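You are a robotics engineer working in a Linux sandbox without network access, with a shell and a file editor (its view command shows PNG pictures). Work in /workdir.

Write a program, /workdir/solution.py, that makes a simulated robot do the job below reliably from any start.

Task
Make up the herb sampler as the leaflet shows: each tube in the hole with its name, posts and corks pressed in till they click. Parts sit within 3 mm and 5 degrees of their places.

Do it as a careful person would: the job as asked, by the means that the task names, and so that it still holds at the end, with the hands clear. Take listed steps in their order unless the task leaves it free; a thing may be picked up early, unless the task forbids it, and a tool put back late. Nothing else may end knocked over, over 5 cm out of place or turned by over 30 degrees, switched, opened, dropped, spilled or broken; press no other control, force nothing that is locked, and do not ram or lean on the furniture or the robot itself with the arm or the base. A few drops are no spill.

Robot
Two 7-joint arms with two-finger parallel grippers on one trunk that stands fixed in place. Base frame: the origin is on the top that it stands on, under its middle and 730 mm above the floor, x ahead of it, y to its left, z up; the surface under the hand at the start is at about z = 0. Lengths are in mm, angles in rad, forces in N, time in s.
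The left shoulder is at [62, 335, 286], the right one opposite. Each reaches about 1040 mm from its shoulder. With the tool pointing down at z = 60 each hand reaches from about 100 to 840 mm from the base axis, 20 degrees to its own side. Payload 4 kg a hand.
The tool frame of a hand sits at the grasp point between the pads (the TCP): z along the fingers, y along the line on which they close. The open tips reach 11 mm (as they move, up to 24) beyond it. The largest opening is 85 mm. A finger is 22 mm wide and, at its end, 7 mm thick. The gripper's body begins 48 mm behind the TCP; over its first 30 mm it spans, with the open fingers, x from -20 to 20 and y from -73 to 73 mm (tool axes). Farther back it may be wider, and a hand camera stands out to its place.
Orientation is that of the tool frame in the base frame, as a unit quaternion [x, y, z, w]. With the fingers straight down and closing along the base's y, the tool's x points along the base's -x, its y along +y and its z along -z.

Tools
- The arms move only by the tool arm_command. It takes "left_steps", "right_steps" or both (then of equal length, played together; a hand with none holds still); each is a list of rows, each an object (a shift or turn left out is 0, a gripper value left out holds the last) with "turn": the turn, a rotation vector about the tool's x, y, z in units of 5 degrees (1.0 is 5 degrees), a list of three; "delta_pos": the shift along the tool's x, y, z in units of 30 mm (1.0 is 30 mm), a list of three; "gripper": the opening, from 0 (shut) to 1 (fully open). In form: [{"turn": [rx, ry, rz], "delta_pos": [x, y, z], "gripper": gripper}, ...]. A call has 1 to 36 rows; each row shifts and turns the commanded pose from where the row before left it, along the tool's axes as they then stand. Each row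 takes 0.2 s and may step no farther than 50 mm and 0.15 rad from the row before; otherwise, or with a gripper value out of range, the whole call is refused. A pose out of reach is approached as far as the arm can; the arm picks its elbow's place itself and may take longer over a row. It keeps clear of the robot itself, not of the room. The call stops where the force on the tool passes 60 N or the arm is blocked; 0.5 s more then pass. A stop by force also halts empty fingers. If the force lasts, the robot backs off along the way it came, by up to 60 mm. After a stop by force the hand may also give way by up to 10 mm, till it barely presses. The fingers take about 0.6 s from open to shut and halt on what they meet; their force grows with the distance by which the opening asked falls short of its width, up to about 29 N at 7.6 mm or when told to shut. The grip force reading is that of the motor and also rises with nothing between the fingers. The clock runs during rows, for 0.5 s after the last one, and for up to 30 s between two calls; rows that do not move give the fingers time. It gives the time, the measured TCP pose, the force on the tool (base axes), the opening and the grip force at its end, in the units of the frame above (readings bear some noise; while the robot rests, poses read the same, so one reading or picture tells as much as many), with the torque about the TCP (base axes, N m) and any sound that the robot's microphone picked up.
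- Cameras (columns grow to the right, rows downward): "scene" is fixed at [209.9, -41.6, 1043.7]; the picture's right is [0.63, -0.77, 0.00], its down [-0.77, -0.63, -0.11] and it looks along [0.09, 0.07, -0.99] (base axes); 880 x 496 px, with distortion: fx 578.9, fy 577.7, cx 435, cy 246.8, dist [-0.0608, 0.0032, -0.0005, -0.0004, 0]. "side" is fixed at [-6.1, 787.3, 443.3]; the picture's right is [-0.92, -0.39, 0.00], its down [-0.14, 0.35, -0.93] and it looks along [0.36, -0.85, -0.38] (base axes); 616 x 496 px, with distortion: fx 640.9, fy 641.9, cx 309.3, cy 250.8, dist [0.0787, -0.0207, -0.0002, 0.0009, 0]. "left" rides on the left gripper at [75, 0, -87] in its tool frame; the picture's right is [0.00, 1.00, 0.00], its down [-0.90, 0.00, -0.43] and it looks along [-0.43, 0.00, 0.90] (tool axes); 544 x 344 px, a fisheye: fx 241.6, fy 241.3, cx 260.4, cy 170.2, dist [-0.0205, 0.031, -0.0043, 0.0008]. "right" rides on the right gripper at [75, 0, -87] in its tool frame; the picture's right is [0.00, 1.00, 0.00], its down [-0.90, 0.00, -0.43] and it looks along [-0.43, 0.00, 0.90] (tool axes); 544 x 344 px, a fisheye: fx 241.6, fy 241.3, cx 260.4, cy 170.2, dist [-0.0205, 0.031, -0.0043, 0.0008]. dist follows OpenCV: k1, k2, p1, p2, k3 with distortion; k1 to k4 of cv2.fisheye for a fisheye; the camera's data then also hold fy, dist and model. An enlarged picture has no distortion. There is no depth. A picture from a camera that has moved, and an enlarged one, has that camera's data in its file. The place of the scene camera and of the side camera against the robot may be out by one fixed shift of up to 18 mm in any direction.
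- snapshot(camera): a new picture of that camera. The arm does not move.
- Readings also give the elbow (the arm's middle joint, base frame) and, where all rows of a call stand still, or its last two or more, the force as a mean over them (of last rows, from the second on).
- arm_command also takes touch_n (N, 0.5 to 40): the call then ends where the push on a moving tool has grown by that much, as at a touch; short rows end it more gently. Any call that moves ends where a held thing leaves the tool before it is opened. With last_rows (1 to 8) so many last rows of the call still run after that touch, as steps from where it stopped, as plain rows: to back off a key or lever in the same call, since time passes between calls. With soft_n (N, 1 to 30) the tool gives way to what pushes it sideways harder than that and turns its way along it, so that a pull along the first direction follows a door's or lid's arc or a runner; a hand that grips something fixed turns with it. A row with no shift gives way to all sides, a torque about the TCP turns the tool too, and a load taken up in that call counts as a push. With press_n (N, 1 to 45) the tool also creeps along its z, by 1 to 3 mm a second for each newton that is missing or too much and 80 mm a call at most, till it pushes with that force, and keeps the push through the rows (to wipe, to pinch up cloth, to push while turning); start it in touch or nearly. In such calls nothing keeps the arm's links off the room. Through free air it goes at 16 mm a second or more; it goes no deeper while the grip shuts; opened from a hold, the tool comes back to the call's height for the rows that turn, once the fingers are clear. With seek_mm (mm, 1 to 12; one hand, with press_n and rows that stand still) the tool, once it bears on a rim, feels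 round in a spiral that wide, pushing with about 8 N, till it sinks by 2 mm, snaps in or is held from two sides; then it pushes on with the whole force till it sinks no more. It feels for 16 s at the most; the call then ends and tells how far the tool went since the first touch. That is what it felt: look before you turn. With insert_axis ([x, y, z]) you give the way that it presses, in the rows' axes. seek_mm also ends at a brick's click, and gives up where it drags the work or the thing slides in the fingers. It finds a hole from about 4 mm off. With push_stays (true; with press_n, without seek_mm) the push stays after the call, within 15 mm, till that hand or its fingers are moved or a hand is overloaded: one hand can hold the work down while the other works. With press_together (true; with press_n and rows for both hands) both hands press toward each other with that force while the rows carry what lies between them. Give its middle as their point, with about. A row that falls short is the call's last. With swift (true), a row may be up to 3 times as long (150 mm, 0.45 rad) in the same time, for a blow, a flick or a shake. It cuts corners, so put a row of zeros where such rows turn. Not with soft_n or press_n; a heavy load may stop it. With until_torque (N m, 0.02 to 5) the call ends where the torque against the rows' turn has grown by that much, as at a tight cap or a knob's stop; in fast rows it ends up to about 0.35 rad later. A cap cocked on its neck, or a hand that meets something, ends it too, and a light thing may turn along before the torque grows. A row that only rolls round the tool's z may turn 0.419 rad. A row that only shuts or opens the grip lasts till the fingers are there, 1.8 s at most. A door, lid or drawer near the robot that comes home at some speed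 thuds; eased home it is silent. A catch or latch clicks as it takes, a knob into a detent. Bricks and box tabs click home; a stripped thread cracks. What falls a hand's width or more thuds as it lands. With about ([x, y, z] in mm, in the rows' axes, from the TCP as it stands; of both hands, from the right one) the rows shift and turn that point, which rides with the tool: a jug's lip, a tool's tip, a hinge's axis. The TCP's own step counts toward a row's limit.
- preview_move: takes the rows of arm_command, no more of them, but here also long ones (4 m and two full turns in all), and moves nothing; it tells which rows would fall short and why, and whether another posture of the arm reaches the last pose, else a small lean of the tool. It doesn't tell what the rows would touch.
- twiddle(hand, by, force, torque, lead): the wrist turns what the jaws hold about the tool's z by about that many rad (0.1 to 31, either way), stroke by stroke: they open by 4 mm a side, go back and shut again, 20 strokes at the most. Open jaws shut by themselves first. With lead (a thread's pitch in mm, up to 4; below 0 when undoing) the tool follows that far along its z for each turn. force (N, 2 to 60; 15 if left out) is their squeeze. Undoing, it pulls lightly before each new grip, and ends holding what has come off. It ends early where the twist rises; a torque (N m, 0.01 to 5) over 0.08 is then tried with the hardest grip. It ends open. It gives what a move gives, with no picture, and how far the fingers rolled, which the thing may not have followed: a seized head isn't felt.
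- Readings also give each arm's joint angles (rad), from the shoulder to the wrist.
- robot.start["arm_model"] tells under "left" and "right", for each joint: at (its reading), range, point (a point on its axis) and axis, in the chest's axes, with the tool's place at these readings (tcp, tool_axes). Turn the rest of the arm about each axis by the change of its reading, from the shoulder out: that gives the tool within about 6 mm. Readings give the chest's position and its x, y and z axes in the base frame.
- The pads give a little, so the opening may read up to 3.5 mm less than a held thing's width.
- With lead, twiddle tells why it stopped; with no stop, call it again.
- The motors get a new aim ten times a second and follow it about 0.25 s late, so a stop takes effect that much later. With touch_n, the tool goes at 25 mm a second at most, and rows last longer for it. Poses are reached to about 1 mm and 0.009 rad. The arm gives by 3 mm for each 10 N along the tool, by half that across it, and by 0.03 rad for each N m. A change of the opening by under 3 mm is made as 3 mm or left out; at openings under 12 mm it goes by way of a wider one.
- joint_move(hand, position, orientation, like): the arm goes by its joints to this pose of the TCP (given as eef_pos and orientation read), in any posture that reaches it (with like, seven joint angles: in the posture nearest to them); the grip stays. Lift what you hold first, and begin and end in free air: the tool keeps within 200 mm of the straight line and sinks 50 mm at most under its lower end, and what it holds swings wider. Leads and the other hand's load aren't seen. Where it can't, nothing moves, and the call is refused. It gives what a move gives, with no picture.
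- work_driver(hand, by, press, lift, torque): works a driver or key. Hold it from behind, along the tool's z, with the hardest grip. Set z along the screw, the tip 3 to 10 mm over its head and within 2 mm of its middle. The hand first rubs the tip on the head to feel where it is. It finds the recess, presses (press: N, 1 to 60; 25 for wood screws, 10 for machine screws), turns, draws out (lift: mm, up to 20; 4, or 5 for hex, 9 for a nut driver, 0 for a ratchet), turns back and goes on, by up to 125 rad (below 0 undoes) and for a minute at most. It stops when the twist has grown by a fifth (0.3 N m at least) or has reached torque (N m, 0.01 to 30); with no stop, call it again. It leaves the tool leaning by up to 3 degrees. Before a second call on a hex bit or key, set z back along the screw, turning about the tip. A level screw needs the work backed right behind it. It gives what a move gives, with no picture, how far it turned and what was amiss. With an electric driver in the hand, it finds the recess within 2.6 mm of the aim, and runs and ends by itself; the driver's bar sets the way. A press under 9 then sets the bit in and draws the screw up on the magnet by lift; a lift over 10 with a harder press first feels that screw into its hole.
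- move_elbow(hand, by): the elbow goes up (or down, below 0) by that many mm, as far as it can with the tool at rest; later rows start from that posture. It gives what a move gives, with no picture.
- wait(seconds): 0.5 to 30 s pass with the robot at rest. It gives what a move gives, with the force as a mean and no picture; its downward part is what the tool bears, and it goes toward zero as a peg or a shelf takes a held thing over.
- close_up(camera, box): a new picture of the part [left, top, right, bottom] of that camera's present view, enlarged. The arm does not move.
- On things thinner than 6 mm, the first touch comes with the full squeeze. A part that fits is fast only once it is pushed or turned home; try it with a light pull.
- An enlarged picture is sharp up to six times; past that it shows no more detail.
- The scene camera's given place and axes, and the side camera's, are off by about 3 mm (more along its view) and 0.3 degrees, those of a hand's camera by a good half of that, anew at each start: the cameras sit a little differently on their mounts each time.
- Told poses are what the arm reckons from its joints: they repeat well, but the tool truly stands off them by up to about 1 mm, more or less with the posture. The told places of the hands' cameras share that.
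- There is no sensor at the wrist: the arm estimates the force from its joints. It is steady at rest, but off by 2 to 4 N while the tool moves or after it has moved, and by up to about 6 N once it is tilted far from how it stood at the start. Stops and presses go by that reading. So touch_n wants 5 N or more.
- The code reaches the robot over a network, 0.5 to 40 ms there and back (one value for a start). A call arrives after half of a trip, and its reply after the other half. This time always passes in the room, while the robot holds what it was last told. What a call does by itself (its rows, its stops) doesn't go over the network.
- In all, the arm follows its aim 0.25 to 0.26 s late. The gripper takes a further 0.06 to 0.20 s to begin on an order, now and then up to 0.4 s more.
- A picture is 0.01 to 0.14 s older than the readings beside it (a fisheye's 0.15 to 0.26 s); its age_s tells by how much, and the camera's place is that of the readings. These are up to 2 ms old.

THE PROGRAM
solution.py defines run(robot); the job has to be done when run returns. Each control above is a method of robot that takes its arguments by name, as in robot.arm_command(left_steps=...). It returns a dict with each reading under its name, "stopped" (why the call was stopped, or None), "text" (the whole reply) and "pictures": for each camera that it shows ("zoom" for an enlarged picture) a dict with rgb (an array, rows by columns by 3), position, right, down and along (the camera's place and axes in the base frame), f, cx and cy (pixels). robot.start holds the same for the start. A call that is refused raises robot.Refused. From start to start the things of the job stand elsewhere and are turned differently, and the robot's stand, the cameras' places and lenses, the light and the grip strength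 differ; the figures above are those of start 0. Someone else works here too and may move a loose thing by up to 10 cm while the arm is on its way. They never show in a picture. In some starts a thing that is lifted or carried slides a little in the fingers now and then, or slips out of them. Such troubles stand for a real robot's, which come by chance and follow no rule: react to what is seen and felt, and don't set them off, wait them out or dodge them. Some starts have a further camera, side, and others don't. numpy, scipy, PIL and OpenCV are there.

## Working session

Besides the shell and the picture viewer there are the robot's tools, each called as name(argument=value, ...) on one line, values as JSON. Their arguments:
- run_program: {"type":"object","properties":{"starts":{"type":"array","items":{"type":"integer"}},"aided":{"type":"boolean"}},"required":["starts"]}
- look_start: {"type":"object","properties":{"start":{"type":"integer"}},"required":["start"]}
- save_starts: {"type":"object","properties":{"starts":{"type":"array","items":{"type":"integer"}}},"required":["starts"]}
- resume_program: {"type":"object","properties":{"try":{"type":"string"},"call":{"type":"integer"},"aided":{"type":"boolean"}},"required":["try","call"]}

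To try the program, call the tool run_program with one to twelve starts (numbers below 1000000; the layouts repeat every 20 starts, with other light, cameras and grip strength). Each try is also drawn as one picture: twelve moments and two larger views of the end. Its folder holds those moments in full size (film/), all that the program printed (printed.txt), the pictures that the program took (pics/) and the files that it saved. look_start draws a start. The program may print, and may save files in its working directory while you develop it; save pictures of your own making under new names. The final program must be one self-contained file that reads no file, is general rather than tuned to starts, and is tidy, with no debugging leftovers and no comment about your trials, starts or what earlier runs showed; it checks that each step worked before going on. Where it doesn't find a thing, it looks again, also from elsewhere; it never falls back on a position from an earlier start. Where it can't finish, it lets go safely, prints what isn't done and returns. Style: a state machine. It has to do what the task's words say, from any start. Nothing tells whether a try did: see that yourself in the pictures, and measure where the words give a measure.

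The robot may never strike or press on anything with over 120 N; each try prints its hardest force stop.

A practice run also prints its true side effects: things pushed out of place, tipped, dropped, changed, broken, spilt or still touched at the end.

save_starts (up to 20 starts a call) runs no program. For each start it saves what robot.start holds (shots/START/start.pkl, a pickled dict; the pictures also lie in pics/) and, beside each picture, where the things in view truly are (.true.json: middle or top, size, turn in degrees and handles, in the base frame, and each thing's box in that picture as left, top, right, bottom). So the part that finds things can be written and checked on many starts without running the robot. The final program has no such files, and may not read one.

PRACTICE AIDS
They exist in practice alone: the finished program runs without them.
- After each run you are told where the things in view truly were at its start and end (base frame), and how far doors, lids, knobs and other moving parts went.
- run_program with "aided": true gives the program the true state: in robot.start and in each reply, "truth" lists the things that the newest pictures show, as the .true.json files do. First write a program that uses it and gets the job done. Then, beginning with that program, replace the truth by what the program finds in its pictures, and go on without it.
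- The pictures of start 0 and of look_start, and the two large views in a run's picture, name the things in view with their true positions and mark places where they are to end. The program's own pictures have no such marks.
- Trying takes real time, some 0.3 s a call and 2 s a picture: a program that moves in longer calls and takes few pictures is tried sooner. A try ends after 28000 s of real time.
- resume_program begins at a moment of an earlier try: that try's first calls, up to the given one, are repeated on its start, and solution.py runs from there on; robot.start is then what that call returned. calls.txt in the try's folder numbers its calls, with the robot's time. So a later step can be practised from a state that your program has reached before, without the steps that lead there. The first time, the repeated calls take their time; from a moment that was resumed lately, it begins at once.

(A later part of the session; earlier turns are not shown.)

```bash
cd /workdir && sed -n 60,140p dev/ksim.py; cat dev/inject.py | head -60; grep -n "def plumb_line" -A8 src/*.py; grep -n "def in_steps" -A14 src/*.py
```

```text
    things=[from_truth(t) for t in T.values()]
    room=Room(); room.board=[t for t in things if t.shape is BOARD][0]; room.base=[t for t in things if t.shape is BASE][0]
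    room.things=[room.base]+[t for t in things if t.shape not in(BOARD,BASE)]+[Thing(shape,room.board.pose@Pose([*p,BOARD.top+shape.top])) for shape,ps in((CUP,CUP_PLACES),(RING,RING_PLACES)) for p in ps]
    for i,t in enumerate(room.all(TUBE)): t.herb=i
    for t in room.all(POST): t.top_known=False
    if seed>=20:
        for t in room.all(POST)+room.all(CORK):
            for _ in range(200):
                p=t.pose.p+np.r_[rng.uniform(-70,70,2),0]; pitch=90 if t.shape is POST else rng.choice([0,0,0,0,90,180])
                p[2]=t.shape.height(pitch)+10*(room.inside(p)>0); n=t.at(Pose(p,leaning(rng.uniform(0,360),pitch)))
                if room.clearance(n.balls()[None],[t])[0]>14 and abs(room.inside(p))>18 and p[0]>200: t.pose=n.pose; break
    return room,rng
class Dry(Job):
    def set_up(s):
        r=s.lay; s.park_both(); s.room.board,s.room.base,s.room.things=r.board,r.base,r.things
        for arm in s.room.arms:
            s.use(arm)
            for yaw in (0, np.copysign(90, arm.rest[1]), 180): arm.travel(Pose(r.base.pose.p + [30, 0, 160], tool_axes(yaw)), FULL_OPENING)
        return s.choose
    def survey(s): s.park_both(); return s.choose
    def name_tubes(s): pass
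    def nudge(s):
        t=s.plan.thing; print('  nudge',t.shape.name,t.pose.p.round(),s.plan.tool.p.round(),s.plan.nudge.round()); t.pose=t.pose.moved(s.plan.nudge-6*unit(s.plan.nudge)); return Job.nudge(s)
    def recognise(s,v,t): return replace(t,score=1)
    def measure_load(s): pass
    def aim(s): return s.placing.target
    def check_seat(s,*a): pass
    def set_down(s): s.aside+=1; return Job.set_down(s)
    def heard_click(s): c,s.click=s.click,False; return c
    def press(s): s.click=s.part.top_known or s.rng.random()<.5; return Job.press(s)
    def grasp(s):
        if V: print('  grasp %.1f'%s.plan.cost,s.plan.arm.name,s.plan.thing.shape.name,s.plan.tool.p.round(),np.round(tool_angles(s.plan.tool.R)))
        s.robot.width=HANDLING[s.plan.thing.shape].width; s.costs.append(s.plan.cost); a=s.plan.arm; s.mir+=abs(a.posture_at(a.pose)-a.joints).max()>1.8; return Job.grasp(s)
Arm.look=lambda s,*a:None
def _push(s,goal,force): s.feel(goal,force,4); return 0
Arm.push=_push
def _grip(s,o): s.command([{'gripper':(o or s.robot.width)/85}]) if o or True else 0
Arm.grip=_grip
def rack_seen(view,room,*a,**k): return replace(room.base,score=1)
find_rack=rack_seen
_ic,_gl,_cf,_fo=Arm.is_clear,Arm.glide,Arm.can_follow,Arm.follow
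WHY=[]
def is_clear(self,across,goal,opening):
    r=_ic(self,across,goal,opening)
    if V and not r:
        up, down = plumb_line(self.pose, across[0]), plumb_line(across[-1], goal)
        places, axes = stacked(up + across + down); joints, elbows = self.chain.postures(places, axes); room=self.chain.leeway(joints)
        roll=np.unwrap(np.r_[self.joints[6], joints[:, 6]]); lean=joints[:, 1] * self.chain.signs[1]
        L=self.chain.link_balls(elbows, places,axes); H=carried(hand_balls(opening), places, axes)
        w='room' if room[len(up):].min()<.03 else 'roll' if abs(roll[1+len(up):]).max()>3 else 'lean' if lean.min() < min(lean[len(up)], lean[-1], 0) - 0.25 else 'Lth' if self.room.clearance(L).min()<0 else 'Lfix' if self.room.fixed_clearance(L,self).min()<0 else 'Hth' if self.room.clearance(H).min()<0 else 'Hfix' if self.room.fixed_clearance(H,self).min()<0 else '14'
        WHY.append('%d%s'%(across[0].p[2],w))
    return r
def can_follow(s,p): r=_cf(s,p); WHY.append('%dCF%d'%(p[0].p[2],r)); return r
def follow(s,*a): r=_fo(s,*a); WHY.append('F%d'%r); return r
def glide(s,g,o):
    WHY.clear(); p=s.pose; q=s.joints; r=_gl(s,g,o)
    if V and not r: print('   glide',s.name,p.p.round(),np.round(tool_angles(p.R)),q.round(1),'->',g.p.round(),np.round(tool_angles(g.R)),s.chain.postures(*stacked([g]))[0][0].round(1),' '.join(WHY))
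    return r
Arm.is_clear,Arm.glide,Arm.can_follow,Arm.follow=is_clear,glide,can_follow,follow
V=len(sys.argv)>3; MOST_TROUBLES=8; MOST_ROUNDS=70
S=pickle.load(open('/workdir/shots/1/start.pkl','rb'))
for seed in (range(int(sys.argv[1]),int(sys.argv[2])) if __name__=='__main__' else ()):
    R=Sim(S); J=R.job=Dry(R); J.lay,J.rng=layout(seed); J.click=False; J.aside=0; J.mir=0; J.costs=[]; t0=time.time()
    J.run(); print('==',seed,'troubles',J.troubles,'mir',J.mir,'aside',J.aside,'jm',R.jm,'t %.0f'%R.t,'cpu %.0f'%(time.time()-t0),'maxcost %.0f'%max(J.costs+[0]),'worst',*R.worst,flush=True)

# ---- fault injection
_RNG=[None]; _TODO={}; _ARM=[None]
_carry=Job.carry
def carry(s):
    if _RNG[0] is None:
        _RNG[0]=np.random.default_rng(int(s.robot.start['pictures']['scene']['rgb'].sum()))
        _TODO.update({sh:int(_RNG[0].integers(0,n)) for sh,n in INJECT})
    sh=s.arm.load.shape
    if sh in _TODO:
        _TODO[sh]-=1
        if _TODO[sh]==-1: _ARM[0]=_RNG[0].uniform(.05,1)
    return _carry(s)
Job.carry=carry
_follow=Arm.follow
def follow(s,path,opening=None):
    if _ARM[0] is not None and s.load and len(path)>2:
        k=max(1,int(_ARM[0]*len(path))); _ARM[0]=None
        rows=s.rows(in_steps([s.pose]+path))[:36]; k=max(0,min(k,len(rows))-4); rows[k]['gripper']=(s.opening+12)/85; lost,s.load=s.load,None
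        s.command(rows[:k+5]); print('INJECT drop',lost.shape.name,(s.pose@lost.pose).p.round()); s.grip(0)
        raise Dropped(lost.at(s.pose@lost.pose))
    return _follow(s,path,opening)
Arm.follow=follow
MOST_TROUBLES=14
src/c_arm.py:71:def plumb_line(start, end):
src/c_arm.py-72-    """The poses after one pose on the way up or down to another."""
src/c_arm.py-73-    count = int(np.ceil((norm(end.p - start.p) - 1) / 40))
src/c_arm.py-74-    return [Pose(p, end.R) for p in np.linspace(start.p, end.p, count + 1)[1:]]
src/c_arm.py-75-
src/c_arm.py-76-
src/c_arm.py-77-class Chain:
src/c_arm.py-78-    """The joints of one arm."""
src/c_arm.py-79-    UPPER, FORE, WRIST = 420.8, 314.4, 309.5
src/c_arm.py:61:def in_steps(poses, step=ROW_SHIFT):
src/c_arm.py-62-    """The way on from the first pose through the others, in steps that one row can take."""
src/c_arm.py-63-    path = []
src/c_arm.py-64-    for here, there in zip(poses, poses[1:]):
src/c_arm.py-65-        turn, shift = rotation_vector(there.R @ here.R.T), there.p - here.p
src/c_arm.py-66-        count = max(1, int(np.ceil(max(norm(shift) / step, norm(turn) / ROW_TURN))))
src/c_arm.py-67-        path += [here.moved(k / count * shift, k / count * turn) for k in range(1, count + 1)]
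src/c_arm.py-68-    return path
src/c_arm.py-69-
src/c_arm.py-70-
src/c_arm.py-71-def plumb_line(start, end):
src/c_arm.py-72-    """The poses after one pose on the way up or down to another."""
src/c_arm.py-73-    count = int(np.ceil((norm(end.p - start.p) - 1) / 40))
src/c_arm.py-74-    return [Pose(p, end.R) for p in np.linspace(start.p, end.p, count + 1)[1:]]
src/c_arm.py-75-
```

```bash
cd /workdir; cmp solution.py dev/final_064.py && echo same; wc -l solution.py src/*.py; cat src/e_plan.py
```

```text
same
  2071 solution.py
   291 src/a_geometry.py
   254 src/b_vision.py
   497 src/c_arm.py
   230 src/d_survey.py
   242 src/e_plan.py
   557 src/f_job.py
  4142 total


# ---------------------------------------------------------------- planning grasps

@dataclass
class Handling:
    """How a kind of part is gripped and put in."""
    width: float        # between the pads
    depths: tuple       # how far the fingertips go past the grip: upright, lying, upside down
    points: tuple       # the points along the part that may be gripped, the best first
    most_tilt: float    # of the tool, when it puts the part into its seat
    pitches: tuple      # how it may be put down on the way: upright or lying
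    sink: float         # how far it goes into its seat
    slack: float        # how far short of its seat it may stop and still be in
    push: float         # N, on the way in
    outlook: tuple      # how far above and beside its seat it waits while the camera aims


HANDLING = {POST: Handling(18, (8, 8, 0.5), (6, 14, -4, -14, 1), 56, (90, -90), 11, 4, 10,
                           (75, 0)),
            RAIL: Handling(42, (4, 4, 4), (0, 21, -21, 42, -42), 20, (), 11, 2.8, 8, (40, 75)),
            TUBE: Handling(25, (12, 12, 12), (38, 47), 56, (0, 90, -90), 71.5, 4, 8, (95, 0)),
            CORK: Handling(28, (6, 10, 8.5), (5.3,), 20, (0, 90, -90), 12.5, 6, 8, (45, 0))}
TILTS = (0, 15, -15, 30, -30, 38, -38, 45, -45, 52)
WIDE_GAP = 14.0
# Ways to find room for the fingers: how much wider than the part they open, how high their tips
# stay over the ground (the last clears a ring or the board's edge), their least gap, the cost.
FINGER_ROOM = ((WIDE_GAP, 2, 1.5, 0), (7, 2, 1.5, 2), (WIDE_GAP, 10.7, 0, 4))
BRUSHING = 4.5      # how much less of a gap will do where there is no other way
HOVER = 60.0
DETOUR_COST = {None: 0, 0: 7, 90: 14, -90: 14}


@dataclass
class Grasp:
    cost: float
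    arm: Arm
    thing: Thing
    tool: Pose
    load: Thing
    opening: float
    nudge: object = None    # the tool's shift, if it is only to push something with shut fingers

    def back(self, distance):
        return self.tool @ Pose(-distance * UP)


@dataclass
class Placing:
    cost: float
    target: Pose
    seat: int


def grip_on(thing, yaw, tilt, along, lift=2.0):
    """The tool pose that grips a thing at a point along it, and the thing as it is then held."""
    shape, handling, axes = thing.shape, HANDLING[thing.shape], tool_axes(yaw, tilt)
    pitch = np.degrees(np.arctan2(thing.pose.axis @ heading(yaw), thing.pose.axis[2]))
    part = Pose(thing.pose.p, leaning(yaw, pitch if thing.top_known else pitch % 180))
    depth = handling.depths[round(abs(pitch) / 90)]
    tips = part.world(along * (X if shape is RAIL else UP)) + depth * axes[:, 2]
    ground = part.p[2] - shape.height(pitch)
    tips[2] = max(tips[2], ground + lift + 11 * abs(np.sin(np.radians(tilt))))
    tool = Pose(tips - fingertip(handling.width) * axes[:, 2], axes)
    return tool, replace(thing, pose=tool.inverse() @ part, former=thing.former + (thing.pose,))


def tilt_cost(tilt):
    return 0.6 * (tilt / 45) ** 2 + 1.0 * (tilt < -20)


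class Planner:
    """Chooses grasps, and the places where they bring a part."""

    def __init__(self, room):
        self.room = room

    def next_step(self, things):
        """What to do about the things: grasp one, push it clear, grasp it with the fingers
        brushing its neighbours, or take a neighbour away."""
        return (self.best_grasp(things) or self.nudging(things) or
                self.best_grasp(things, BRUSHING) or self.clearing(things))

    def best_grasp(self, things, slack=0.0):
        """The grasp that brings one of the things into its seat, or nearer to that."""
        options = [(grasp.cost + DETOUR_COST[pitch], pitch, grasp)
                   for arm, thing in itertools.product(self.room.arms, things)
                   for grasp in self.grasps(arm, thing, slack)
                   for pitch in self.ends(grasp.load, thing)]
        best, found = None, 0
        for cost, pitch, grasp in sorted(options, key=lambda option: option[0]):
            if found == 8 or best and cost >= best.cost:
                break
            placing = self.placing(grasp.arm, grasp.load, pitch, grasp.thing)
            if placing:
                found += 1
                if not best or cost + placing.cost < best.cost:
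                    best = replace(grasp, cost=cost + placing.cost)
        return best

    def clearing(self, things):
        """The grasp that takes away the nearest cork that may be in the way of the things."""
        gaps = {cork: min(thing.distance(cork.pose.p) for thing in things)
                for cork in self.room.all(CORK) if cork.seat is None and cork not in things}
        grasps = (self.best_grasp([cork]) for cork in sorted(gaps, key=gaps.get) if gaps[cork] < 70)
        return next(filter(None, grasps), None)

    def nudging(self, things):
        """The way to push one of the things, or the rail beside it, so that it can be grasped."""
        pairs = [(thing, pushed) for thing in things for pushed in self.room.things
                 if pushed is thing or pushed.shape is RAIL and pushed.distance(thing.pose.p) < 50]
        for reach in (30, 60, 90):
            options = [nudge for thing, pushed in pairs for shift in self.slides(pushed, reach)
                       for nudge in self.nudges(thing, pushed, shift) if np.isfinite(nudge.cost)]
            if options:
                return min(options, key=lambda nudge: nudge.cost)
        return None

    def slides(self, thing, reach):
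        """The free shifts of a thing that lies loose; a round one would roll if pushed sideways."""
        room, lies = self.room, thing.seat is None and abs(thing.lengthwise[2]) < 0.5
        for turn in range(0, 360, 90 if thing.shape is RAIL else 180) if lies else ():
            shift = reach * heading(azimuth(thing.lengthwise) + turn)
            balls = thing.balls() + np.linspace(0, np.r_[shift, 0], 13)[:, None]
            gaps = np.minimum(room.clearance(balls, [thing]), room.fixed_clearance(balls, None))
            same_ground = room.inside(thing.pose.p) * room.inside(thing.pose.p + shift) > 0
            if same_ground and gaps.min() > gaps[0] - 2:
                yield shift

    def nudges(self, thing, pushed, shift):
        """The ways to shift something from behind, if a thing can then be grasped."""
        start, pushed.pose = pushed.pose, pushed.pose.moved(shift)
        grasp, pushed.pose = self.best_grasp([thing]), start
        shape, lengthwise = pushed.shape, abs(unit(shift) @ pushed.lengthwise) > 0.5
        rear = start.p - ((shape.size if lengthwise else shape.radius) + 18) * unit(shift)
        rear[2] -= shape.height(90 * (shape is not RAIL))
        way, yaw = shift + 6 * unit(shift), azimuth(shift)
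        for arm, lift in itertools.product(self.room.arms if grasp else (), (3, 11.5)):
            tools = [Pose(rear + aside * heading(yaw + 90) + (lift + fingertip(0)) * UP,
                          tool_axes(yaw + turn))
                     for turn in range(0, 360, 90) for aside in (0, -7, 7)[:3 if turn % 180 else 1]]
            costs = np.max([arm.costs([tool.moved(share * way) for tool in tools], 0, [pushed],
                                      least_gap=0) for share in np.linspace(0, 1, 6)], axis=0)
            for cost, tool in zip(costs, tools):
                yield Grasp(grasp.cost + cost + 0.4 * lift, arm, thing, tool, None, 0, way)

    def best_placing(self, arm, aside):
        """Where to bring the part that an arm holds; aside rules out its seats."""
        for pitch in self.ends(arm.load):
            placing = not (aside and pitch is None) and self.placing(arm, arm.load, pitch)
            if placing:
                return placing
        return None

    def grasps(self, arm, thing, slack):
        """For each way of holding a thing, the handiest grasp that is clear."""
        handling = HANDLING[thing.shape]
        sides = ([range(0, 360, 15)] if abs(thing.lengthwise[2]) > 0.97 else
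                 [[azimuth(thing.lengthwise)], [azimuth(thing.lengthwise) + 180]])
        ways = itertools.product(sides, (0,) if thing.shape is RAIL else TILTS,
                                 enumerate(handling.points))
        for yaws, tilt, (rank, along) in ways:
            guess = 0 if thing.top_known else 3 * (heading(yaws[0]) @ thing.pose.axis < 0)
            may_stay_high = tilt == 0 and thing.shape in (TUBE, CORK)
            for gap, lift, least_gap, extra in FINGER_ROOM[:3 if may_stay_high else 2]:
                tools, loads = zip(*(grip_on(thing, yaw, tilt, along, lift) for yaw in yaws))
                costs = arm.costs(tools, handling.width + gap, [thing], HOVER,
                                  least_gap=least_gap - slack)
                costs += extra + guess + 0.3 * rank + tilt_cost(tilt) + 0.15 * arm.effort(tools)
                k = np.argmin(costs)
                if np.isfinite(costs[k]):
                    yield Grasp(costs[k], arm, thing, tools[k], loads[k], handling.width + gap)
                    break

    def ends(self, load, thing=None):
        """How a held part can be put down: in a seat (None), or elsewhere at some pitch."""
        handling = HANDLING[load.shape]

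        def tilt(pitch):
            return abs(tool_angles(leaning(0, pitch) @ load.pose.R.T)[1])
        seats = [None] if self.seats(load, thing) and tilt(0) < handling.most_tilt else []
        return seats + [pitch for pitch in handling.pitches if tilt(pitch) < 58]

    def seats(self, load, thing):
        return [number for number in self.room.free_seats(load.shape, thing)
                if load.shape is not TUBE or number == load.herb]

    def placing(self, arm, load, pitch, thing=None):
        """The handiest way to put a load into a seat, or down elsewhere at a pitch."""
        shape, opening = load.shape, HANDLING[load.shape].width + WIDE_GAP
        if pitch is None:
            options = [Placing(0, self.room.seat(shape, number) @ Pose(R=leaning(yaw)), number)
                       for number in self.seats(load, thing)
                       for yaw in range(0, 360, 180 if shape is RAIL else 15)]
            onward = 0
        else:
            options, onward = self.spare_places(load, pitch, thing)
        if not options:
            return None
        tools = [option.target @ load.pose.inverse() for option in options]
        lowest = -3 if thing else -6    # a part never sits in the fingers quite as was planned
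        costs = (arm.costs(tools, opening, [thing], lowest=lowest) + onward +
                 tilt_cost(tool_angles(tools[0].R)[1]) + 0.1 * arm.effort(tools))
        k = np.argmin(costs)
        return replace(options[k], cost=costs[k]) if np.isfinite(costs[k]) else None

    def spare_places(self, load, pitch, thing):
        """Ways to put a part down, and how handy it is to take it up from there. To put it
        down as it has lain before would get it nowhere."""
        shape, handling = load.shape, HANDLING[load.shape]
        options = [Placing(cost, Pose(spot + shape.height(pitch) * UP, leaning(yaw, pitch)), None)
                   for spot, cost in self.free_spots(shape, thing) for yaw in range(0, 360, 30)]
        costs = []
        for turn, tilt in ((0, 45), (180, -45)) if options and pitch else ():
            tools, loads = zip(*(grip_on(load.at(option.target), azimuth(option.target.axis) + turn,
                                         tilt, handling.points[0]) for option in options))
            for arm in self.room.arms:
                seating = self.placing(arm, loads[0], None, thing)
                costs.append(arm.costs(tools, handling.width + WIDE_GAP, [thing], HOVER) +
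                             tilt_cost(tilt) + (min(seating.cost, 8) if seating else 8))
        repeats = [sum(norm(pose.p - option.target.p) < 60 and
                       abs(pose.axis @ option.target.axis) > 0.7 for pose in load.former)
                   for option in options]
        return options, (np.min(costs or [0], axis=0).clip(0, 25) + 8 * np.array(repeats) +
                         [option.cost for option in options])

    def free_spots(self, shape, thing):
        """Places with room around them, and their costs: on the board and roomy is best."""
        room = self.room
        spots = room.board.pose.world(list(itertools.product(
            range(-460, 341, 10), range(-170, 121, 10), [0])))
        inside = room.inside(spots)
        spots[:, 2] = BOARD_TOP * (inside > 0)
        balls = np.c_[spots + 10 * UP, np.full(len(spots), shape.size)][:, None]
        gaps = np.minimum(room.clearance(balls, [thing]), abs(inside) - shape.size + 15)
        costs = 3 * ramp(1 - gaps / 40) + (inside < 0) + norm(spots - room.base.pose.p) / 400
        free, chosen = gaps > 12, []
        while free.any() and len(chosen) < 20:
            k = np.argmin(np.where(free, costs, np.inf))
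            chosen.append((spots[k], costs[k]))
            free &= norm(spots - spots[k]) > 55
        return chosen
```

```bash
cd /workdir; cat src/f_job.py
```

```text
# ---------------------------------------------------------------- the job

# The least scores that count: of a part from afar and from close by, of one in the rack that
# is expected there and of one that isn't, and of the rack itself.
FOUND, CONFIRMED, STILL_SEATED, NEWLY_SEATED, RACK_FOUND = 0.46, 0.4, 0.33, 0.45, 0.52
PLAIN = 0.55    # the score from which there is no need to look for a better match
POST_CREDIT = 0.05    # a post's long outline matches by chance less often than a cork's
MOST_TROUBLES, MOST_ROUNDS = 30, 150
# What is looked for, round by round: the kinds of parts, the grid of the search, the least score.
STOCKTAKING = (([TEMPLATES[RAIL]], 2.5, FOUND + 0.2), ([FALLEN[RAIL]], 2.5, FOUND + 0.1),
               ([TEMPLATES[TUBE]], 1.2, FOUND + 0.06),
               ([TEMPLATES[TUBE] + FALLEN[TUBE]], 2.4, FOUND),
               ([TEMPLATES[POST], TEMPLATES[CORK]], 1.2, FOUND - 0.05))
LOOKOUT = Pose([300, 0, 470], tool_axes(0))
SEARCH_PLACES = list(itertools.product(range(-520, 521, 260), (270, 70, -130, -250), [0]))
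POKES = [0 * X] + [radius * heading(yaw) for radius, step in ((1.2, 90), (2.4, 45))
                   for yaw in range(0, 360, step)]


class Job:
    """The state machine. Each state is a method that returns the next state.

    set_up -> survey -> calibrate -> choose -> approach -> grasp -> carry -> insert -> press
    and back to choose, till nothing is left: -> finish. A part that needs another grasp goes
    carry -> set_down -> choose, one that is hemmed in approach -> nudge -> survey, and a tube
    that sits badly grasp -> straighten. After each kind of part comes choose -> inspect, for
    one that is missing choose -> search, and after any trouble recover -> survey.
    """

    def __init__(self, robot):
        self.robot, self.room = robot, Room()
        self.room.arms = [Arm(robot, name, self.room) for name in ('left', 'right')]
        self.planner = Planner(self.room)
        self.arm = self.room.arms[0]
        self.palettes = {}
        self.plan = self.placing = self.part = self.origin = None
        self.doubts = []        # things that a closer look did not bear out
        self.lenience = 0.0     # how much lower a score will do, once the search has failed
        self.hint = None        # where a missing part is likely to be
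        self.surveyed = self.searched = self.inspected = self.grasped = False
        self.trouble = None
        self.troubles = self.rounds = self.looks = self.misses = 0

    def run(self):
        state = self.set_up
        while state and self.troubles < MOST_TROUBLES + 3:
            try:
                state = state()
            except Exception as trouble:    # whatever it is, the arm must not be left as it is
                print(f'{state.__name__}: {trouble}')
                if isinstance(trouble, Dropped):
                    self.hint = trouble.thing.pose.p
                self.trouble, self.troubles = trouble, self.troubles + 1
                state = self.recover if self.troubles < MOST_TROUBLES else self.finish
        for shape, seats in SEATS.items():
            left = len(seats) - sum(thing.done for thing in self.room.all(shape))
            if left:
                print(f'Not done: {left} of {len(seats)} {shape.name}s not in place.')

    # -- helpers

    def use(self, arm):
        """Go on with an arm while the other one stands aside."""
        if arm is not self.arm:
            self.arm.park()
        self.arm = arm
        return arm

    def park_both(self):
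        for arm in sorted(self.room.arms, key=lambda arm: arm is not self.arm):
            arm.park()

    def table_picture(self, by_hand=False):
        """The whole table, by the scene camera or by a hand held high."""
        self.park_both()
        if by_hand:
            self.arm.travel(LOOKOUT)
            return self.arm.look().picture
        return self.robot.snapshot(camera='scene')['pictures']['scene']

    def missing(self, shape):
        held = sum(arm.load is not None and arm.load.shape is shape for arm in self.room.arms)
        return len(SEATS[shape]) - len(self.room.all(shape)) - held

    def due(self):
        """The parts whose turn it is."""
        for shape in SEATS:
            things = [thing for thing in self.room.all(shape)
                      if not thing.done and self.room.free_seats(shape, thing)]
            if things or shape in (POST, RAIL) and self.missing(shape):
                return things
        return []

    def sightings(self, view, camera, templates, area, cell, count, but=None):
        """What may be parts like the templates, other than the things that are known."""
        palette, shape = self.palettes[camera], templates[0][0].shape
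        others = [thing for thing in self.room.rivals(shape) if thing is not but]

        def plausible(thing):
            empty = shape is TUBE and thing.is_fallen and not palette.shows_herbs(view, thing)
            return not empty and not explained(view, thing, others)
        found = candidates(view, self.room, templates, area, cell, count, plausible)
        return [palette.judged(view, thing) for thing in filter(plausible, found)]

    def take_stock(self, view, camera, area):
        """Add the missing parts that a picture shows in an area. Parts that were barely made out
        before give way to those that show better."""
        room = self.room
        for kinds, cell, least in STOCKTAKING:
            kinds = {templates[0][0].shape: templates for templates in kinds}
            wanted = list(filter(self.missing, kinds))
            if not wanted:
                continue
            found = [thing for shape in kinds for thing in room.all(shape)
                     if thing.seat is None and thing.score < PLAIN]
            room.things = [thing for thing in room.things if thing not in found]
            for shape in wanted:
                count = self.missing(shape) + 4
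                for thing in self.sightings(view, camera, kinds[shape], area, cell, count):
                    thing.score += POST_CREDIT * (shape is POST) - 0.12 * sum(
                        norm(doubt.pose.p - thing.pose.p) < 12
                        for doubt in self.doubts if doubt.shape is shape)
                    found += [thing] * bool(thing.score > least - self.lenience)
            for thing in sorted(found, key=lambda thing: -thing.score):
                rivals = room.rivals(thing.shape)
                if self.missing(thing.shape) and not explained(view, thing, rivals):
                    room.things.append(thing)

    def name_tubes(self):
        """Pair the tubes that aren't in place with the labels of their colours."""
        placed = {tube.seat for tube in self.room.all(TUBE) if tube.done}
        herbs = [number for number in range(len(TUBE_HOLES)) if number not in placed]
        tubes = [tube for tube in self.room.all(TUBE) + [self.arm.load]
                 if tube and tube.shape is TUBE and not tube.done]
        if tubes:
            for i, j in zip(*linear_sum_assignment([tube.hues[herbs] for tube in tubes])):
                tubes[i].herb = herbs[j]

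    def recognise(self, view, thing):
        """The part that a close look shows at or near where a thing was thought to be. A cork
        also matches fairly well the wrong way up, and the rail a hole or two aside."""
        shape, camera = thing.shape, self.arm.name
        guesses = [settled(view, self.room, thing.at(thing.pose.moved(lift * UP)), 2.6)
                   for lift in ((0, -12, 12) if thing.is_fallen else (0,))]
        weak = best_of(guesses).score < PLAIN
        if thing.seat is None and (weak or shape in (CORK, RAIL)):
            templates = TEMPLATES[shape] + FALLEN.get(shape, []) * bool(weak)
            area = around(thing.pose.p, 100 if shape is RAIL else 22)
            guesses += self.sightings(view, camera, templates, area, max(0.8, shape.size / 55), 2,
                                      thing)
        return best_of(self.palettes[camera].judged(view, settled(view, self.room, guess, 1))
                       for guess in guesses)

    def go_in(self):
        """Along the fingers to the planned pose, feeling the last of the way."""
        plan = self.plan
        arm = self.use(plan.arm)
        arm.travel(plan.back(HOVER), plan.opening)
        arm.move(plan.back(32))
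        if arm.feel(plan.tool, 10, 4) and norm(arm.pose.p - plan.tool.p) > 2.5:
            arm.shunned.append(plan.tool)
            arm.move(plan.back(HOVER))
            raise Trouble(f'the fingers met something on the way to the {plan.thing.shape.name}')

    def held(self):
        return self.arm.load.at(self.arm.pose @ self.arm.load.pose)

    def measure_load(self):
        """See how the part sits in the fingers: it may have slid down or swung round, or have
        been gripped elsewhere along its length than was planned."""
        arm = self.arm
        view = arm.look([self.held(), self.held().at(self.held().pose.moved(-20 * UP))], 12)
        held, (x, y, z) = self.held(), arm.pose.R.T
        turn = min(3, 120 / held.shape.size)

        def tried(pose, size):
            ways = freedoms([size * x, 0.4 * y, size * z], [size * turn * y, 0.3 * x, 0.3 * z])
            return fit([view], held.at(pose), ways, 3 * size)
        stayed = tried(held.pose, 1)
        poses = [held.pose.moved(-slide * UP) for slide in (0, 7, 14, 21, 28)]
        if stayed.score < FOUND:
            poses += [pose.moved(0, np.radians(k * turn) * y)
                      for pose in poses[:3] for k in (-12, -6, 6, 12)]
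        if stayed.score < FOUND or held.shape is RAIL:
            # On the camera's side the rail's end is out of view, and one hole is like the next.
            away = held.lengthwise * np.copysign(1, -held.lengthwise @ x)
            poses += [held.pose.moved(shift * away)
                      for shift in np.arange(-21, 0.75 * held.shape.size, 7)]
        slid = best_of(tried(pose, 2.5) for pose in poses)
        seen = tried(slid.pose, 1) if slid.score > stayed.score + 0.04 else stayed
        if held.shape in (TUBE, CORK):
            grip = arm.pose.world(fingertip(arm.opening) * UP)
            seen = seen.at(steadied(held.pose, seen.pose, grip, view.pose.p))
        if seen.score > 0.35:
            arm.load = seen.at(arm.pose.inverse() @ seen.pose)
            if held.shape is TUBE:
                arm.load.hues = held.hues + self.palettes[arm.name].judged(view, seen).hues
                self.name_tubes()

    def aim(self):
        """Where the held part has to go, as the camera of its hand sees the rack."""
        room, held, number = self.room, self.held(), self.placing.seat
        view = self.arm.look(room.rack(), 8)
        base = sure_of(rack_seen(view, room, 5, [held]), RACK_FOUND, 'rack')
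        turn = base.pose.R @ room.base.pose.R.T
        room.move_rack(base.pose)
        place = room.seat(held.shape, number).p
        if held.shape is CORK:
            place = self.tube_mouth(number) + (CORK.top - HANDLING[CORK].sink + 0.5) * UP
        return Pose(place, turn @ self.placing.target.R)

    def tube_mouth(self, number):
        """A tube has some play in the rack: see where its mouth is."""
        tube = next(tube for tube in self.room.all(TUBE) if tube.seat == number)
        hiding = balls_of(part for part in self.room.rack()[1:] + [self.held()] if part is not tube)
        view = self.arm.look([Thing(CORK, tube.pose.moved(z * UP)) for z in (28, 48)], 8)
        swings = [np.r_[v, np.cross(UP, v) / TUBE.top] for v in (X, Y)]
        ways = np.vstack([freedoms([0.5 * X, 0.5 * Y, 0.4 * UP]), swings])
        return sure_of(fit([view], tube, ways, 4, hiding), 0.3, 'tube').pose.world(TUBE.top * UP)

    def check_seat(self, shape, number):
        """Bring what is believed of a seat into line with a close look at it."""
        room, arm = self.room, self.arm
        part = next((thing for thing in room.all(shape) if thing.seat == number), None)
        if not (shape in (RAIL, TUBE) if part else
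                self.missing(shape) and number in room.free_seats(shape)):
            return
        seated = Thing(shape, room.seat(shape, number), seat=number)
        view = arm.look([seated], 16)
        hiding = balls_of(thing for thing in room.rack() if thing is not part and
                          (thing.shape is not TUBE or thing.seat != number or shape is RAIL))
        turn = min(1.5, 100 / shape.size)
        ways = freedoms([1.2 * X, 1.2 * Y, 2 * UP], [turn * X, turn * Y])
        home, *high = (fit([view], seated.at(seated.pose.moved(lift * UP)), ways, 5, hiding)
                       for lift in (0, 6, 12))
        seen = self.palettes[arm.name].judged(view, best_of(
            [replace(home, score=home.score + 0.03)] + high))
        if part:
            room.things.remove(part)
        if seen.score > (STILL_SEATED if part else NEWLY_SEATED):
            sits = seen.pose.p[2] - seated.pose.p[2] < 3
            seen.hues = seen.hues + (part or seated).hues
            seen.done = sits and (shape is RAIL or shape is TUBE and np.argmin(seen.hues) == number)
            room.things.append(seen.at(seated.pose if sits else seen.pose))

    def let_go(self, pose, seat=None, done=False):
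        """Open the hand, note where the part now is, and rise clear of it."""
        arm = self.arm
        self.part, arm.load = replace(arm.load, pose=pose, seat=seat, done=done), None
        self.room.things.append(self.part)
        arm.grip(HANDLING[self.part.shape].width + WIDE_GAP)
        arm.rise(50)
        self.part.done |= seat is not None and self.heard_click()

    def heard_click(self):
        clicked, self.room.clicked = self.room.clicked, False
        return clicked

    # -- states

    def set_up(self):
        """Find the board with its cups and rings, the leaflet and the base; after a failure,
        with another camera."""
        room, picture = self.room, self.table_picture(by_hand=self.troubles % 2 == 1)
        board = sure_of(find_board(View(picture)), FOUND, 'board')
        fix = Pose((BOARD.top - board.pose.p[2]) * UP)
        view, board = View(picture, fix), board.at(fix @ board.pose)
        room.board, leaflet = board, sure_of(find_leaflet(view, board), RACK_FOUND, 'leaflet')
        base = best_of(candidates(view, room, TEMPLATES[BASE], WORK_AREA, 2.5, 3))
        base = sure_of(base, RACK_FOUND, 'base')
        room.base = max((base, base.at(base.pose @ Pose(R=leaning(180)))),
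                        key=lambda turned: np.ptp(Palette(view, turned).labels))
        room.things = [room.base, leaflet] + [
            Thing(shape, board.pose @ Pose([*place, BOARD.top + shape.top]))
            for shape, places in ((CUP, CUP_PLACES), (RING, RING_PLACES)) for place in places]
        return self.survey

    def survey(self):
        """Find the rack and the loose parts; the board tells how far the scene camera is out."""
        room, picture = self.room, overview(self.robot, View(self.table_picture()))
        board = board_seen(View(picture), room.board)
        whole = View(picture, Pose(room.board.pose.p - board.pose.p))
        base = find_rack(whole, room, 130)
        if base.score > RACK_FOUND:
            room.move_rack(base.pose)
        self.palettes.setdefault('scene', Palette(whole, room.base))
        before = [thing for thing in room.things if thing.shape in SEATS and thing.seat is None]
        room.things = [thing for thing in room.things if thing not in before]
        self.take_stock(whole, 'scene', WORK_AREA)
        for new, old in itertools.product(room.all(POST), before):
            if old.shape is POST and new.seat is None and norm(new.pose.p - old.pose.p) < 20:
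                new.pose, new.top_known = same_way_up(new.pose, old.pose), old.top_known
        self.surveyed, self.searched, self.inspected = True, False, False
        return self.calibrate

    def calibrate(self):
        """Learn from views of the base how each hand's camera sits, and where the board is for
        the hands."""
        room = self.room
        for arm in [arm for arm in room.arms if arm.name not in self.palettes]:
            self.use(arm)
            arm.mount_error, tools, sightings = Pose(), [], []
            for yaw in (0, np.copysign(90, arm.rest[1]), 180):
                arm.travel(Pose(room.base.pose.p + [30, 0, 160], tool_axes(yaw)), FULL_OPENING)
                view = arm.look([room.base], 30)
                base = find_rack(view, room, 36)
                base = fit([view], base, freedoms(4 * np.eye(3), 0.3 * np.eye(3)), 8)
                sightings.append(sure_of(base, 0.6, 'base').pose)
                tools.append(arm.pose)
            arm.mount_error = mount_error(tools, sightings)
            bases = [tool @ arm.mount_error @ tool.inverse() @ seen
                     for tool, seen in zip(tools, sightings)]
            if max(norm(base.p - bases[-1].p) for base in bases) > 2.5:
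                raise Trouble('the base moved while it was measured')
            view, board = arm.look(), room.board
            for reach in (24, 5):
                ways = freedoms([reach / 2 * X, reach / 2 * Y], [0.3 * UP])
                board = fit([view], board, ways, reach)
            shift = Pose(board.pose.p - room.board.pose.p)
            room.board = board
            for thing in room.things:
                thing.pose = shift @ thing.pose
            room.move_rack(bases[-1])
            self.palettes[arm.name] = Palette(arm.look([room.base]), room.base)
        return self.choose

    def choose(self):
        """Pick the next part, the hand and the grasp."""
        room = self.room
        self.name_tubes()
        self.rounds += 1
        if self.rounds > MOST_ROUNDS:
            return self.finish
        if self.arm.load:
            return self.carry
        due, missing = self.due(), any(map(self.missing, SEATS))
        new_stage = not due or self.part and self.part.shape is not due[0].shape
        if not self.inspected and (new_stage or missing and not self.searched):
            return self.inspect
        if missing and not self.searched:
            return self.search
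        if not due and missing and self.lenience < 0.14:
            self.lenience, self.doubts = self.lenience + 0.05, []
            return self.survey
        if not due:
            return self.finish
        for self.part in due:
            if self.part.shape in (POST, CORK) and self.part.seat is not None and (
                    self.part.pose.axis[2] > 0):
                return self.press
        self.plan = self.planner.next_step(due)
        if not self.plan:
            self.doubts += due
            raise Trouble(f'there is no way to grasp a {due[0].shape.name}')
        self.looks = self.misses = 0
        return self.approach

    def inspect(self):
        """See from the side whether the parts in the rack sit right, and whether a missing one
        has come to lie in its seat."""
        room, arm = self.room, self.arm
        if self.grasped:
            tools = [Pose(room.base.pose.world(80 * UP), room.base.pose.R @ tool_axes(yaw, -15)) @
                     Pose([25, 0, -135]) for yaw in (90, -90)]
            arm.travel(tools[np.argmin(arm.costs(tools, FULL_OPENING))], FULL_OPENING)
            base = rack_seen(arm.look(room.rack()), room, 5)
            if base.score > RACK_FOUND or not self.surveyed:    # else something lies on it
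                room.move_rack(sure_of(base, RACK_FOUND, 'rack').pose)
            for shape, seats in SEATS.items():
                for number in range(len(seats)):
                    self.check_seat(shape, number)
        self.inspected = True
        return self.choose

    def search(self):
        """Look for missing parts with the hands' cameras, the likeliest places first."""
        room = self.room
        if self.hint is None:
            self.hint = room.board.pose.world([260 if self.missing(TUBE) else -260, 0, 0])
        middles = room.board.pose.world(SEARCH_PLACES)
        for middle in sorted([self.hint, *middles], key=lambda p: norm((p - self.hint)[:2])):
            arm = self.use(min(room.arms, key=lambda arm: norm(arm.rest - middle)))
            tool = arm.pick_yaw(np.r_[middle[:2], 300]) @ Pose(-25 * X)
            if np.isinf(arm.costs([tool], FULL_OPENING)[0]) or not arm.gets_to(tool, FULL_OPENING):
                continue
            frame = Thing(Plate('area', (260, 260, 40)), Pose([*middle[:2], 20]))
            self.take_stock(arm.look([frame]), arm.name, around(middle, 135))
            if not any(map(self.missing, SEATS)):
                break
        self.park_both()
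        self.hint, self.searched = None, True
        return self.choose

    def approach(self):
        """Hover over the part, measure it, and plan the grasp again."""
        arm, thing = self.use(self.plan.arm), self.plan.thing
        self.doubts.append(thing)
        arm.travel(self.plan.back(HOVER), self.plan.opening)
        seen = self.recognise(arm.look([thing], 28), thing)
        if seen.score < CONFIRMED - self.lenience:
            self.hint, thing.seat = thing.pose.p, None
            raise Trouble(f'the {thing.shape.name} is not where it was')
        self.doubts.pop()
        thing.pose = same_way_up(seen.pose, thing.pose) if thing.shape is POST else seen.pose
        thing.score, thing.hues = seen.score, thing.hues + seen.hues
        self.name_tubes()
        self.plan = self.planner.next_step([thing])
        if not self.plan or self.plan.thing is not thing:
            return self.choose
        if self.plan.nudge is not None:
            return self.nudge
        self.looks += 1
        gap, angle = self.plan.arm.pose.apart(self.plan.back(HOVER))
        return self.grasp if self.looks > 2 or gap < 40 and angle < 35 else self.approach

    def nudge(self):
        """Make room round a part that the fingers can't get at, and see what came of it."""
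        self.go_in()
        self.arm.feel(self.plan.tool.moved(self.plan.nudge), 10, 4)
        self.arm.rise(HOVER)
        return self.survey

    def grasp(self):
        """Bring the fingers round the part, shut them and lift it."""
        self.grasped, self.surveyed, self.inspected, self.room.clicked = True, False, False, False
        self.go_in()
        plan, arm = self.plan, self.arm
        tool, handling = arm.pose, HANDLING[plan.thing.shape]
        arm.grip(0)
        if not -4.5 < arm.opening - handling.width < 3:
            self.doubts += [plan.thing] * bool(plan.thing.score < PLAIN)
            arm.grip(plan.opening)
            arm.move(plan.back(HOVER))
            raise Trouble(f'the fingers did not get hold of the {plan.thing.shape.name}')
        place = tool.local(plan.thing.pose.p) * [1, 0, 1]
        swing = rotation(rotation_vector(tool.R.T @ plan.tool.R) * Y)
        arm.load = replace(plan.load, pose=Pose(place, swing @ plan.load.pose.R), seat=None)
        arm.load_width = arm.opening
        self.room.things.remove(plan.thing)
        self.origin = self.held().pose
        if plan.thing.shape is TUBE and plan.thing.seat is not None:
            return self.straighten
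        arm.rise(45)
        if plan.thing.shape is POST and plan.thing.seat is not None and rack_seen(
                arm.look(self.room.rack()), self.room, 5, [self.held()]).score < 0.3:
            arm.feel(tool, 8, 2)
            self.let_go(self.room.seat(POST, plan.thing.seat), plan.thing.seat, True)
            raise Trouble('the post is fast after all: the base came up with it')
        return self.carry

    def straighten(self):
        """A tube that leans in the rack would lift the rail with it: set it upright first, and
        if the seat is its own, push it home from there."""
        arm, number, handling = self.arm, self.plan.thing.seat, HANDLING[TUBE]
        seat = Pose(self.room.seat(TUBE, number).p, leaning(tool_angles(arm.pose.R)[0]))
        upright = seat.moved((self.origin.p[2] - seat.p[2] + 2) * UP)
        arm.move(upright @ arm.load.pose.inverse())
        if number == arm.load.herb and arm.push(seat @ arm.load.pose.inverse(),
                                                handling.push) < handling.slack:
            self.let_go(seat, number, True)
            return self.choose
        arm.rise(handling.sink)
        return self.carry

    def carry(self):
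        """Bring the part to above where it goes, and see how it sits in the fingers."""
        arm = self.arm
        self.placing = (self.planner.best_placing(arm, self.misses > 3) or
                        Placing(0, self.origin, None))
        tool = self.placing.target @ arm.load.pose.inverse()
        above, beside = (40, 0) if self.placing.seat is None else HANDLING[arm.load.shape].outlook
        arm.travel(tool.moved(above * UP + np.copysign(beside, tool.R[0, 1]) * tool.R[:, 1]))
        before = arm.load
        self.measure_load()
        if max(before.pose.apart(arm.load.pose)) > 6 or arm.load.herb != before.herb:
            return self.choose
        return self.set_down if self.placing.seat is None else self.insert

    def set_down(self):
        """Put the part on a free spot, to take it anew."""
        arm = self.arm
        tool = self.placing.target @ arm.load.pose.inverse()
        arm.move(tool.moved(12 * UP))
        arm.feel(tool.moved(-0.5 * UP), 7, 1.5)
        self.let_go(self.placing.target)
        return self.choose

    def insert(self):
        """Lower the part into its seat; where it lands on the rim, try a little to the side."""
        arm, shape, number = self.arm, self.arm.load.shape, self.placing.seat
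        handling = HANDLING[shape]
        home = self.aim() @ arm.load.pose.inverse()
        arm.move(home.moved((handling.sink + 18) * UP))
        for offset in POKES[:1 + 4 * self.misses]:
            aimed = home.moved(offset)
            for height in (9, 3):
                arm.move(aimed.moved((handling.sink + height) * UP))
            short = arm.push(aimed, handling.push)
            if self.room.clicked or -4 < short < handling.slack:
                self.let_go(self.room.seat(shape, number), number, shape in (RAIL, TUBE))
                return self.choose
            arm.move(aimed.moved((handling.sink + 9) * UP))
            if short < 0:
                break
        self.misses += 1
        return self.choose

    def press(self):
        """Press a post or a cork with the shut fingers till it clicks. A post that won't click
        stands upside down."""
        arm, part = self.arm, self.part
        place = part.pose.p + (part.shape.top + fingertip(0)) * UP
        tool = arm.pick_yaw(place + 20 * UP).moved(-20 * UP)
        arm.travel(tool.moved(25 * UP), 0)
        for force in (24,) if part.shape is POST else (26, 36):
            arm.move(tool.moved(8 * UP))
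            there = arm.push(tool, force) > -5
            if self.room.clicked or not there:
                break
        arm.rise(40)
        if there and self.heard_click():
            part.done = True
        elif there and part.shape is POST:
            part.pose, part.top_known = part.pose @ Pose(R=leaning(0, 180)), True
        else:
            self.room.things.remove(part)
            raise Trouble(f'the {part.shape.name} did not click')
        return self.choose

    def recover(self):
        """Get clear of everything and look again, unless a part only needs another way."""
        arm = self.arm
        if arm.load and isinstance(self.trouble, NoWay) and self.misses < 7:
            self.misses += 2
            return self.choose
        if not arm.load:
            arm.grip(min(arm.opening + WIDE_GAP, FULL_OPENING))
        if arm.pose.p[2] < 200:
            arm.rise(60)
        return self.survey if self.room.base else self.set_up

    def finish(self):
        """Put back what a hand still holds, and take the hands away."""
        arm = self.arm
        if arm.load:
            if self.troubles <= MOST_TROUBLES:
                arm.travel((self.origin @ arm.load.pose.inverse()).moved(45 * UP))
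            arm.feel(arm.pose.moved(-arm.pose.p[2] * UP), 8, 3)
            self.let_go(self.held().pose)
        self.park_both()
        return None


def run(robot):
    Job(robot).run()
```

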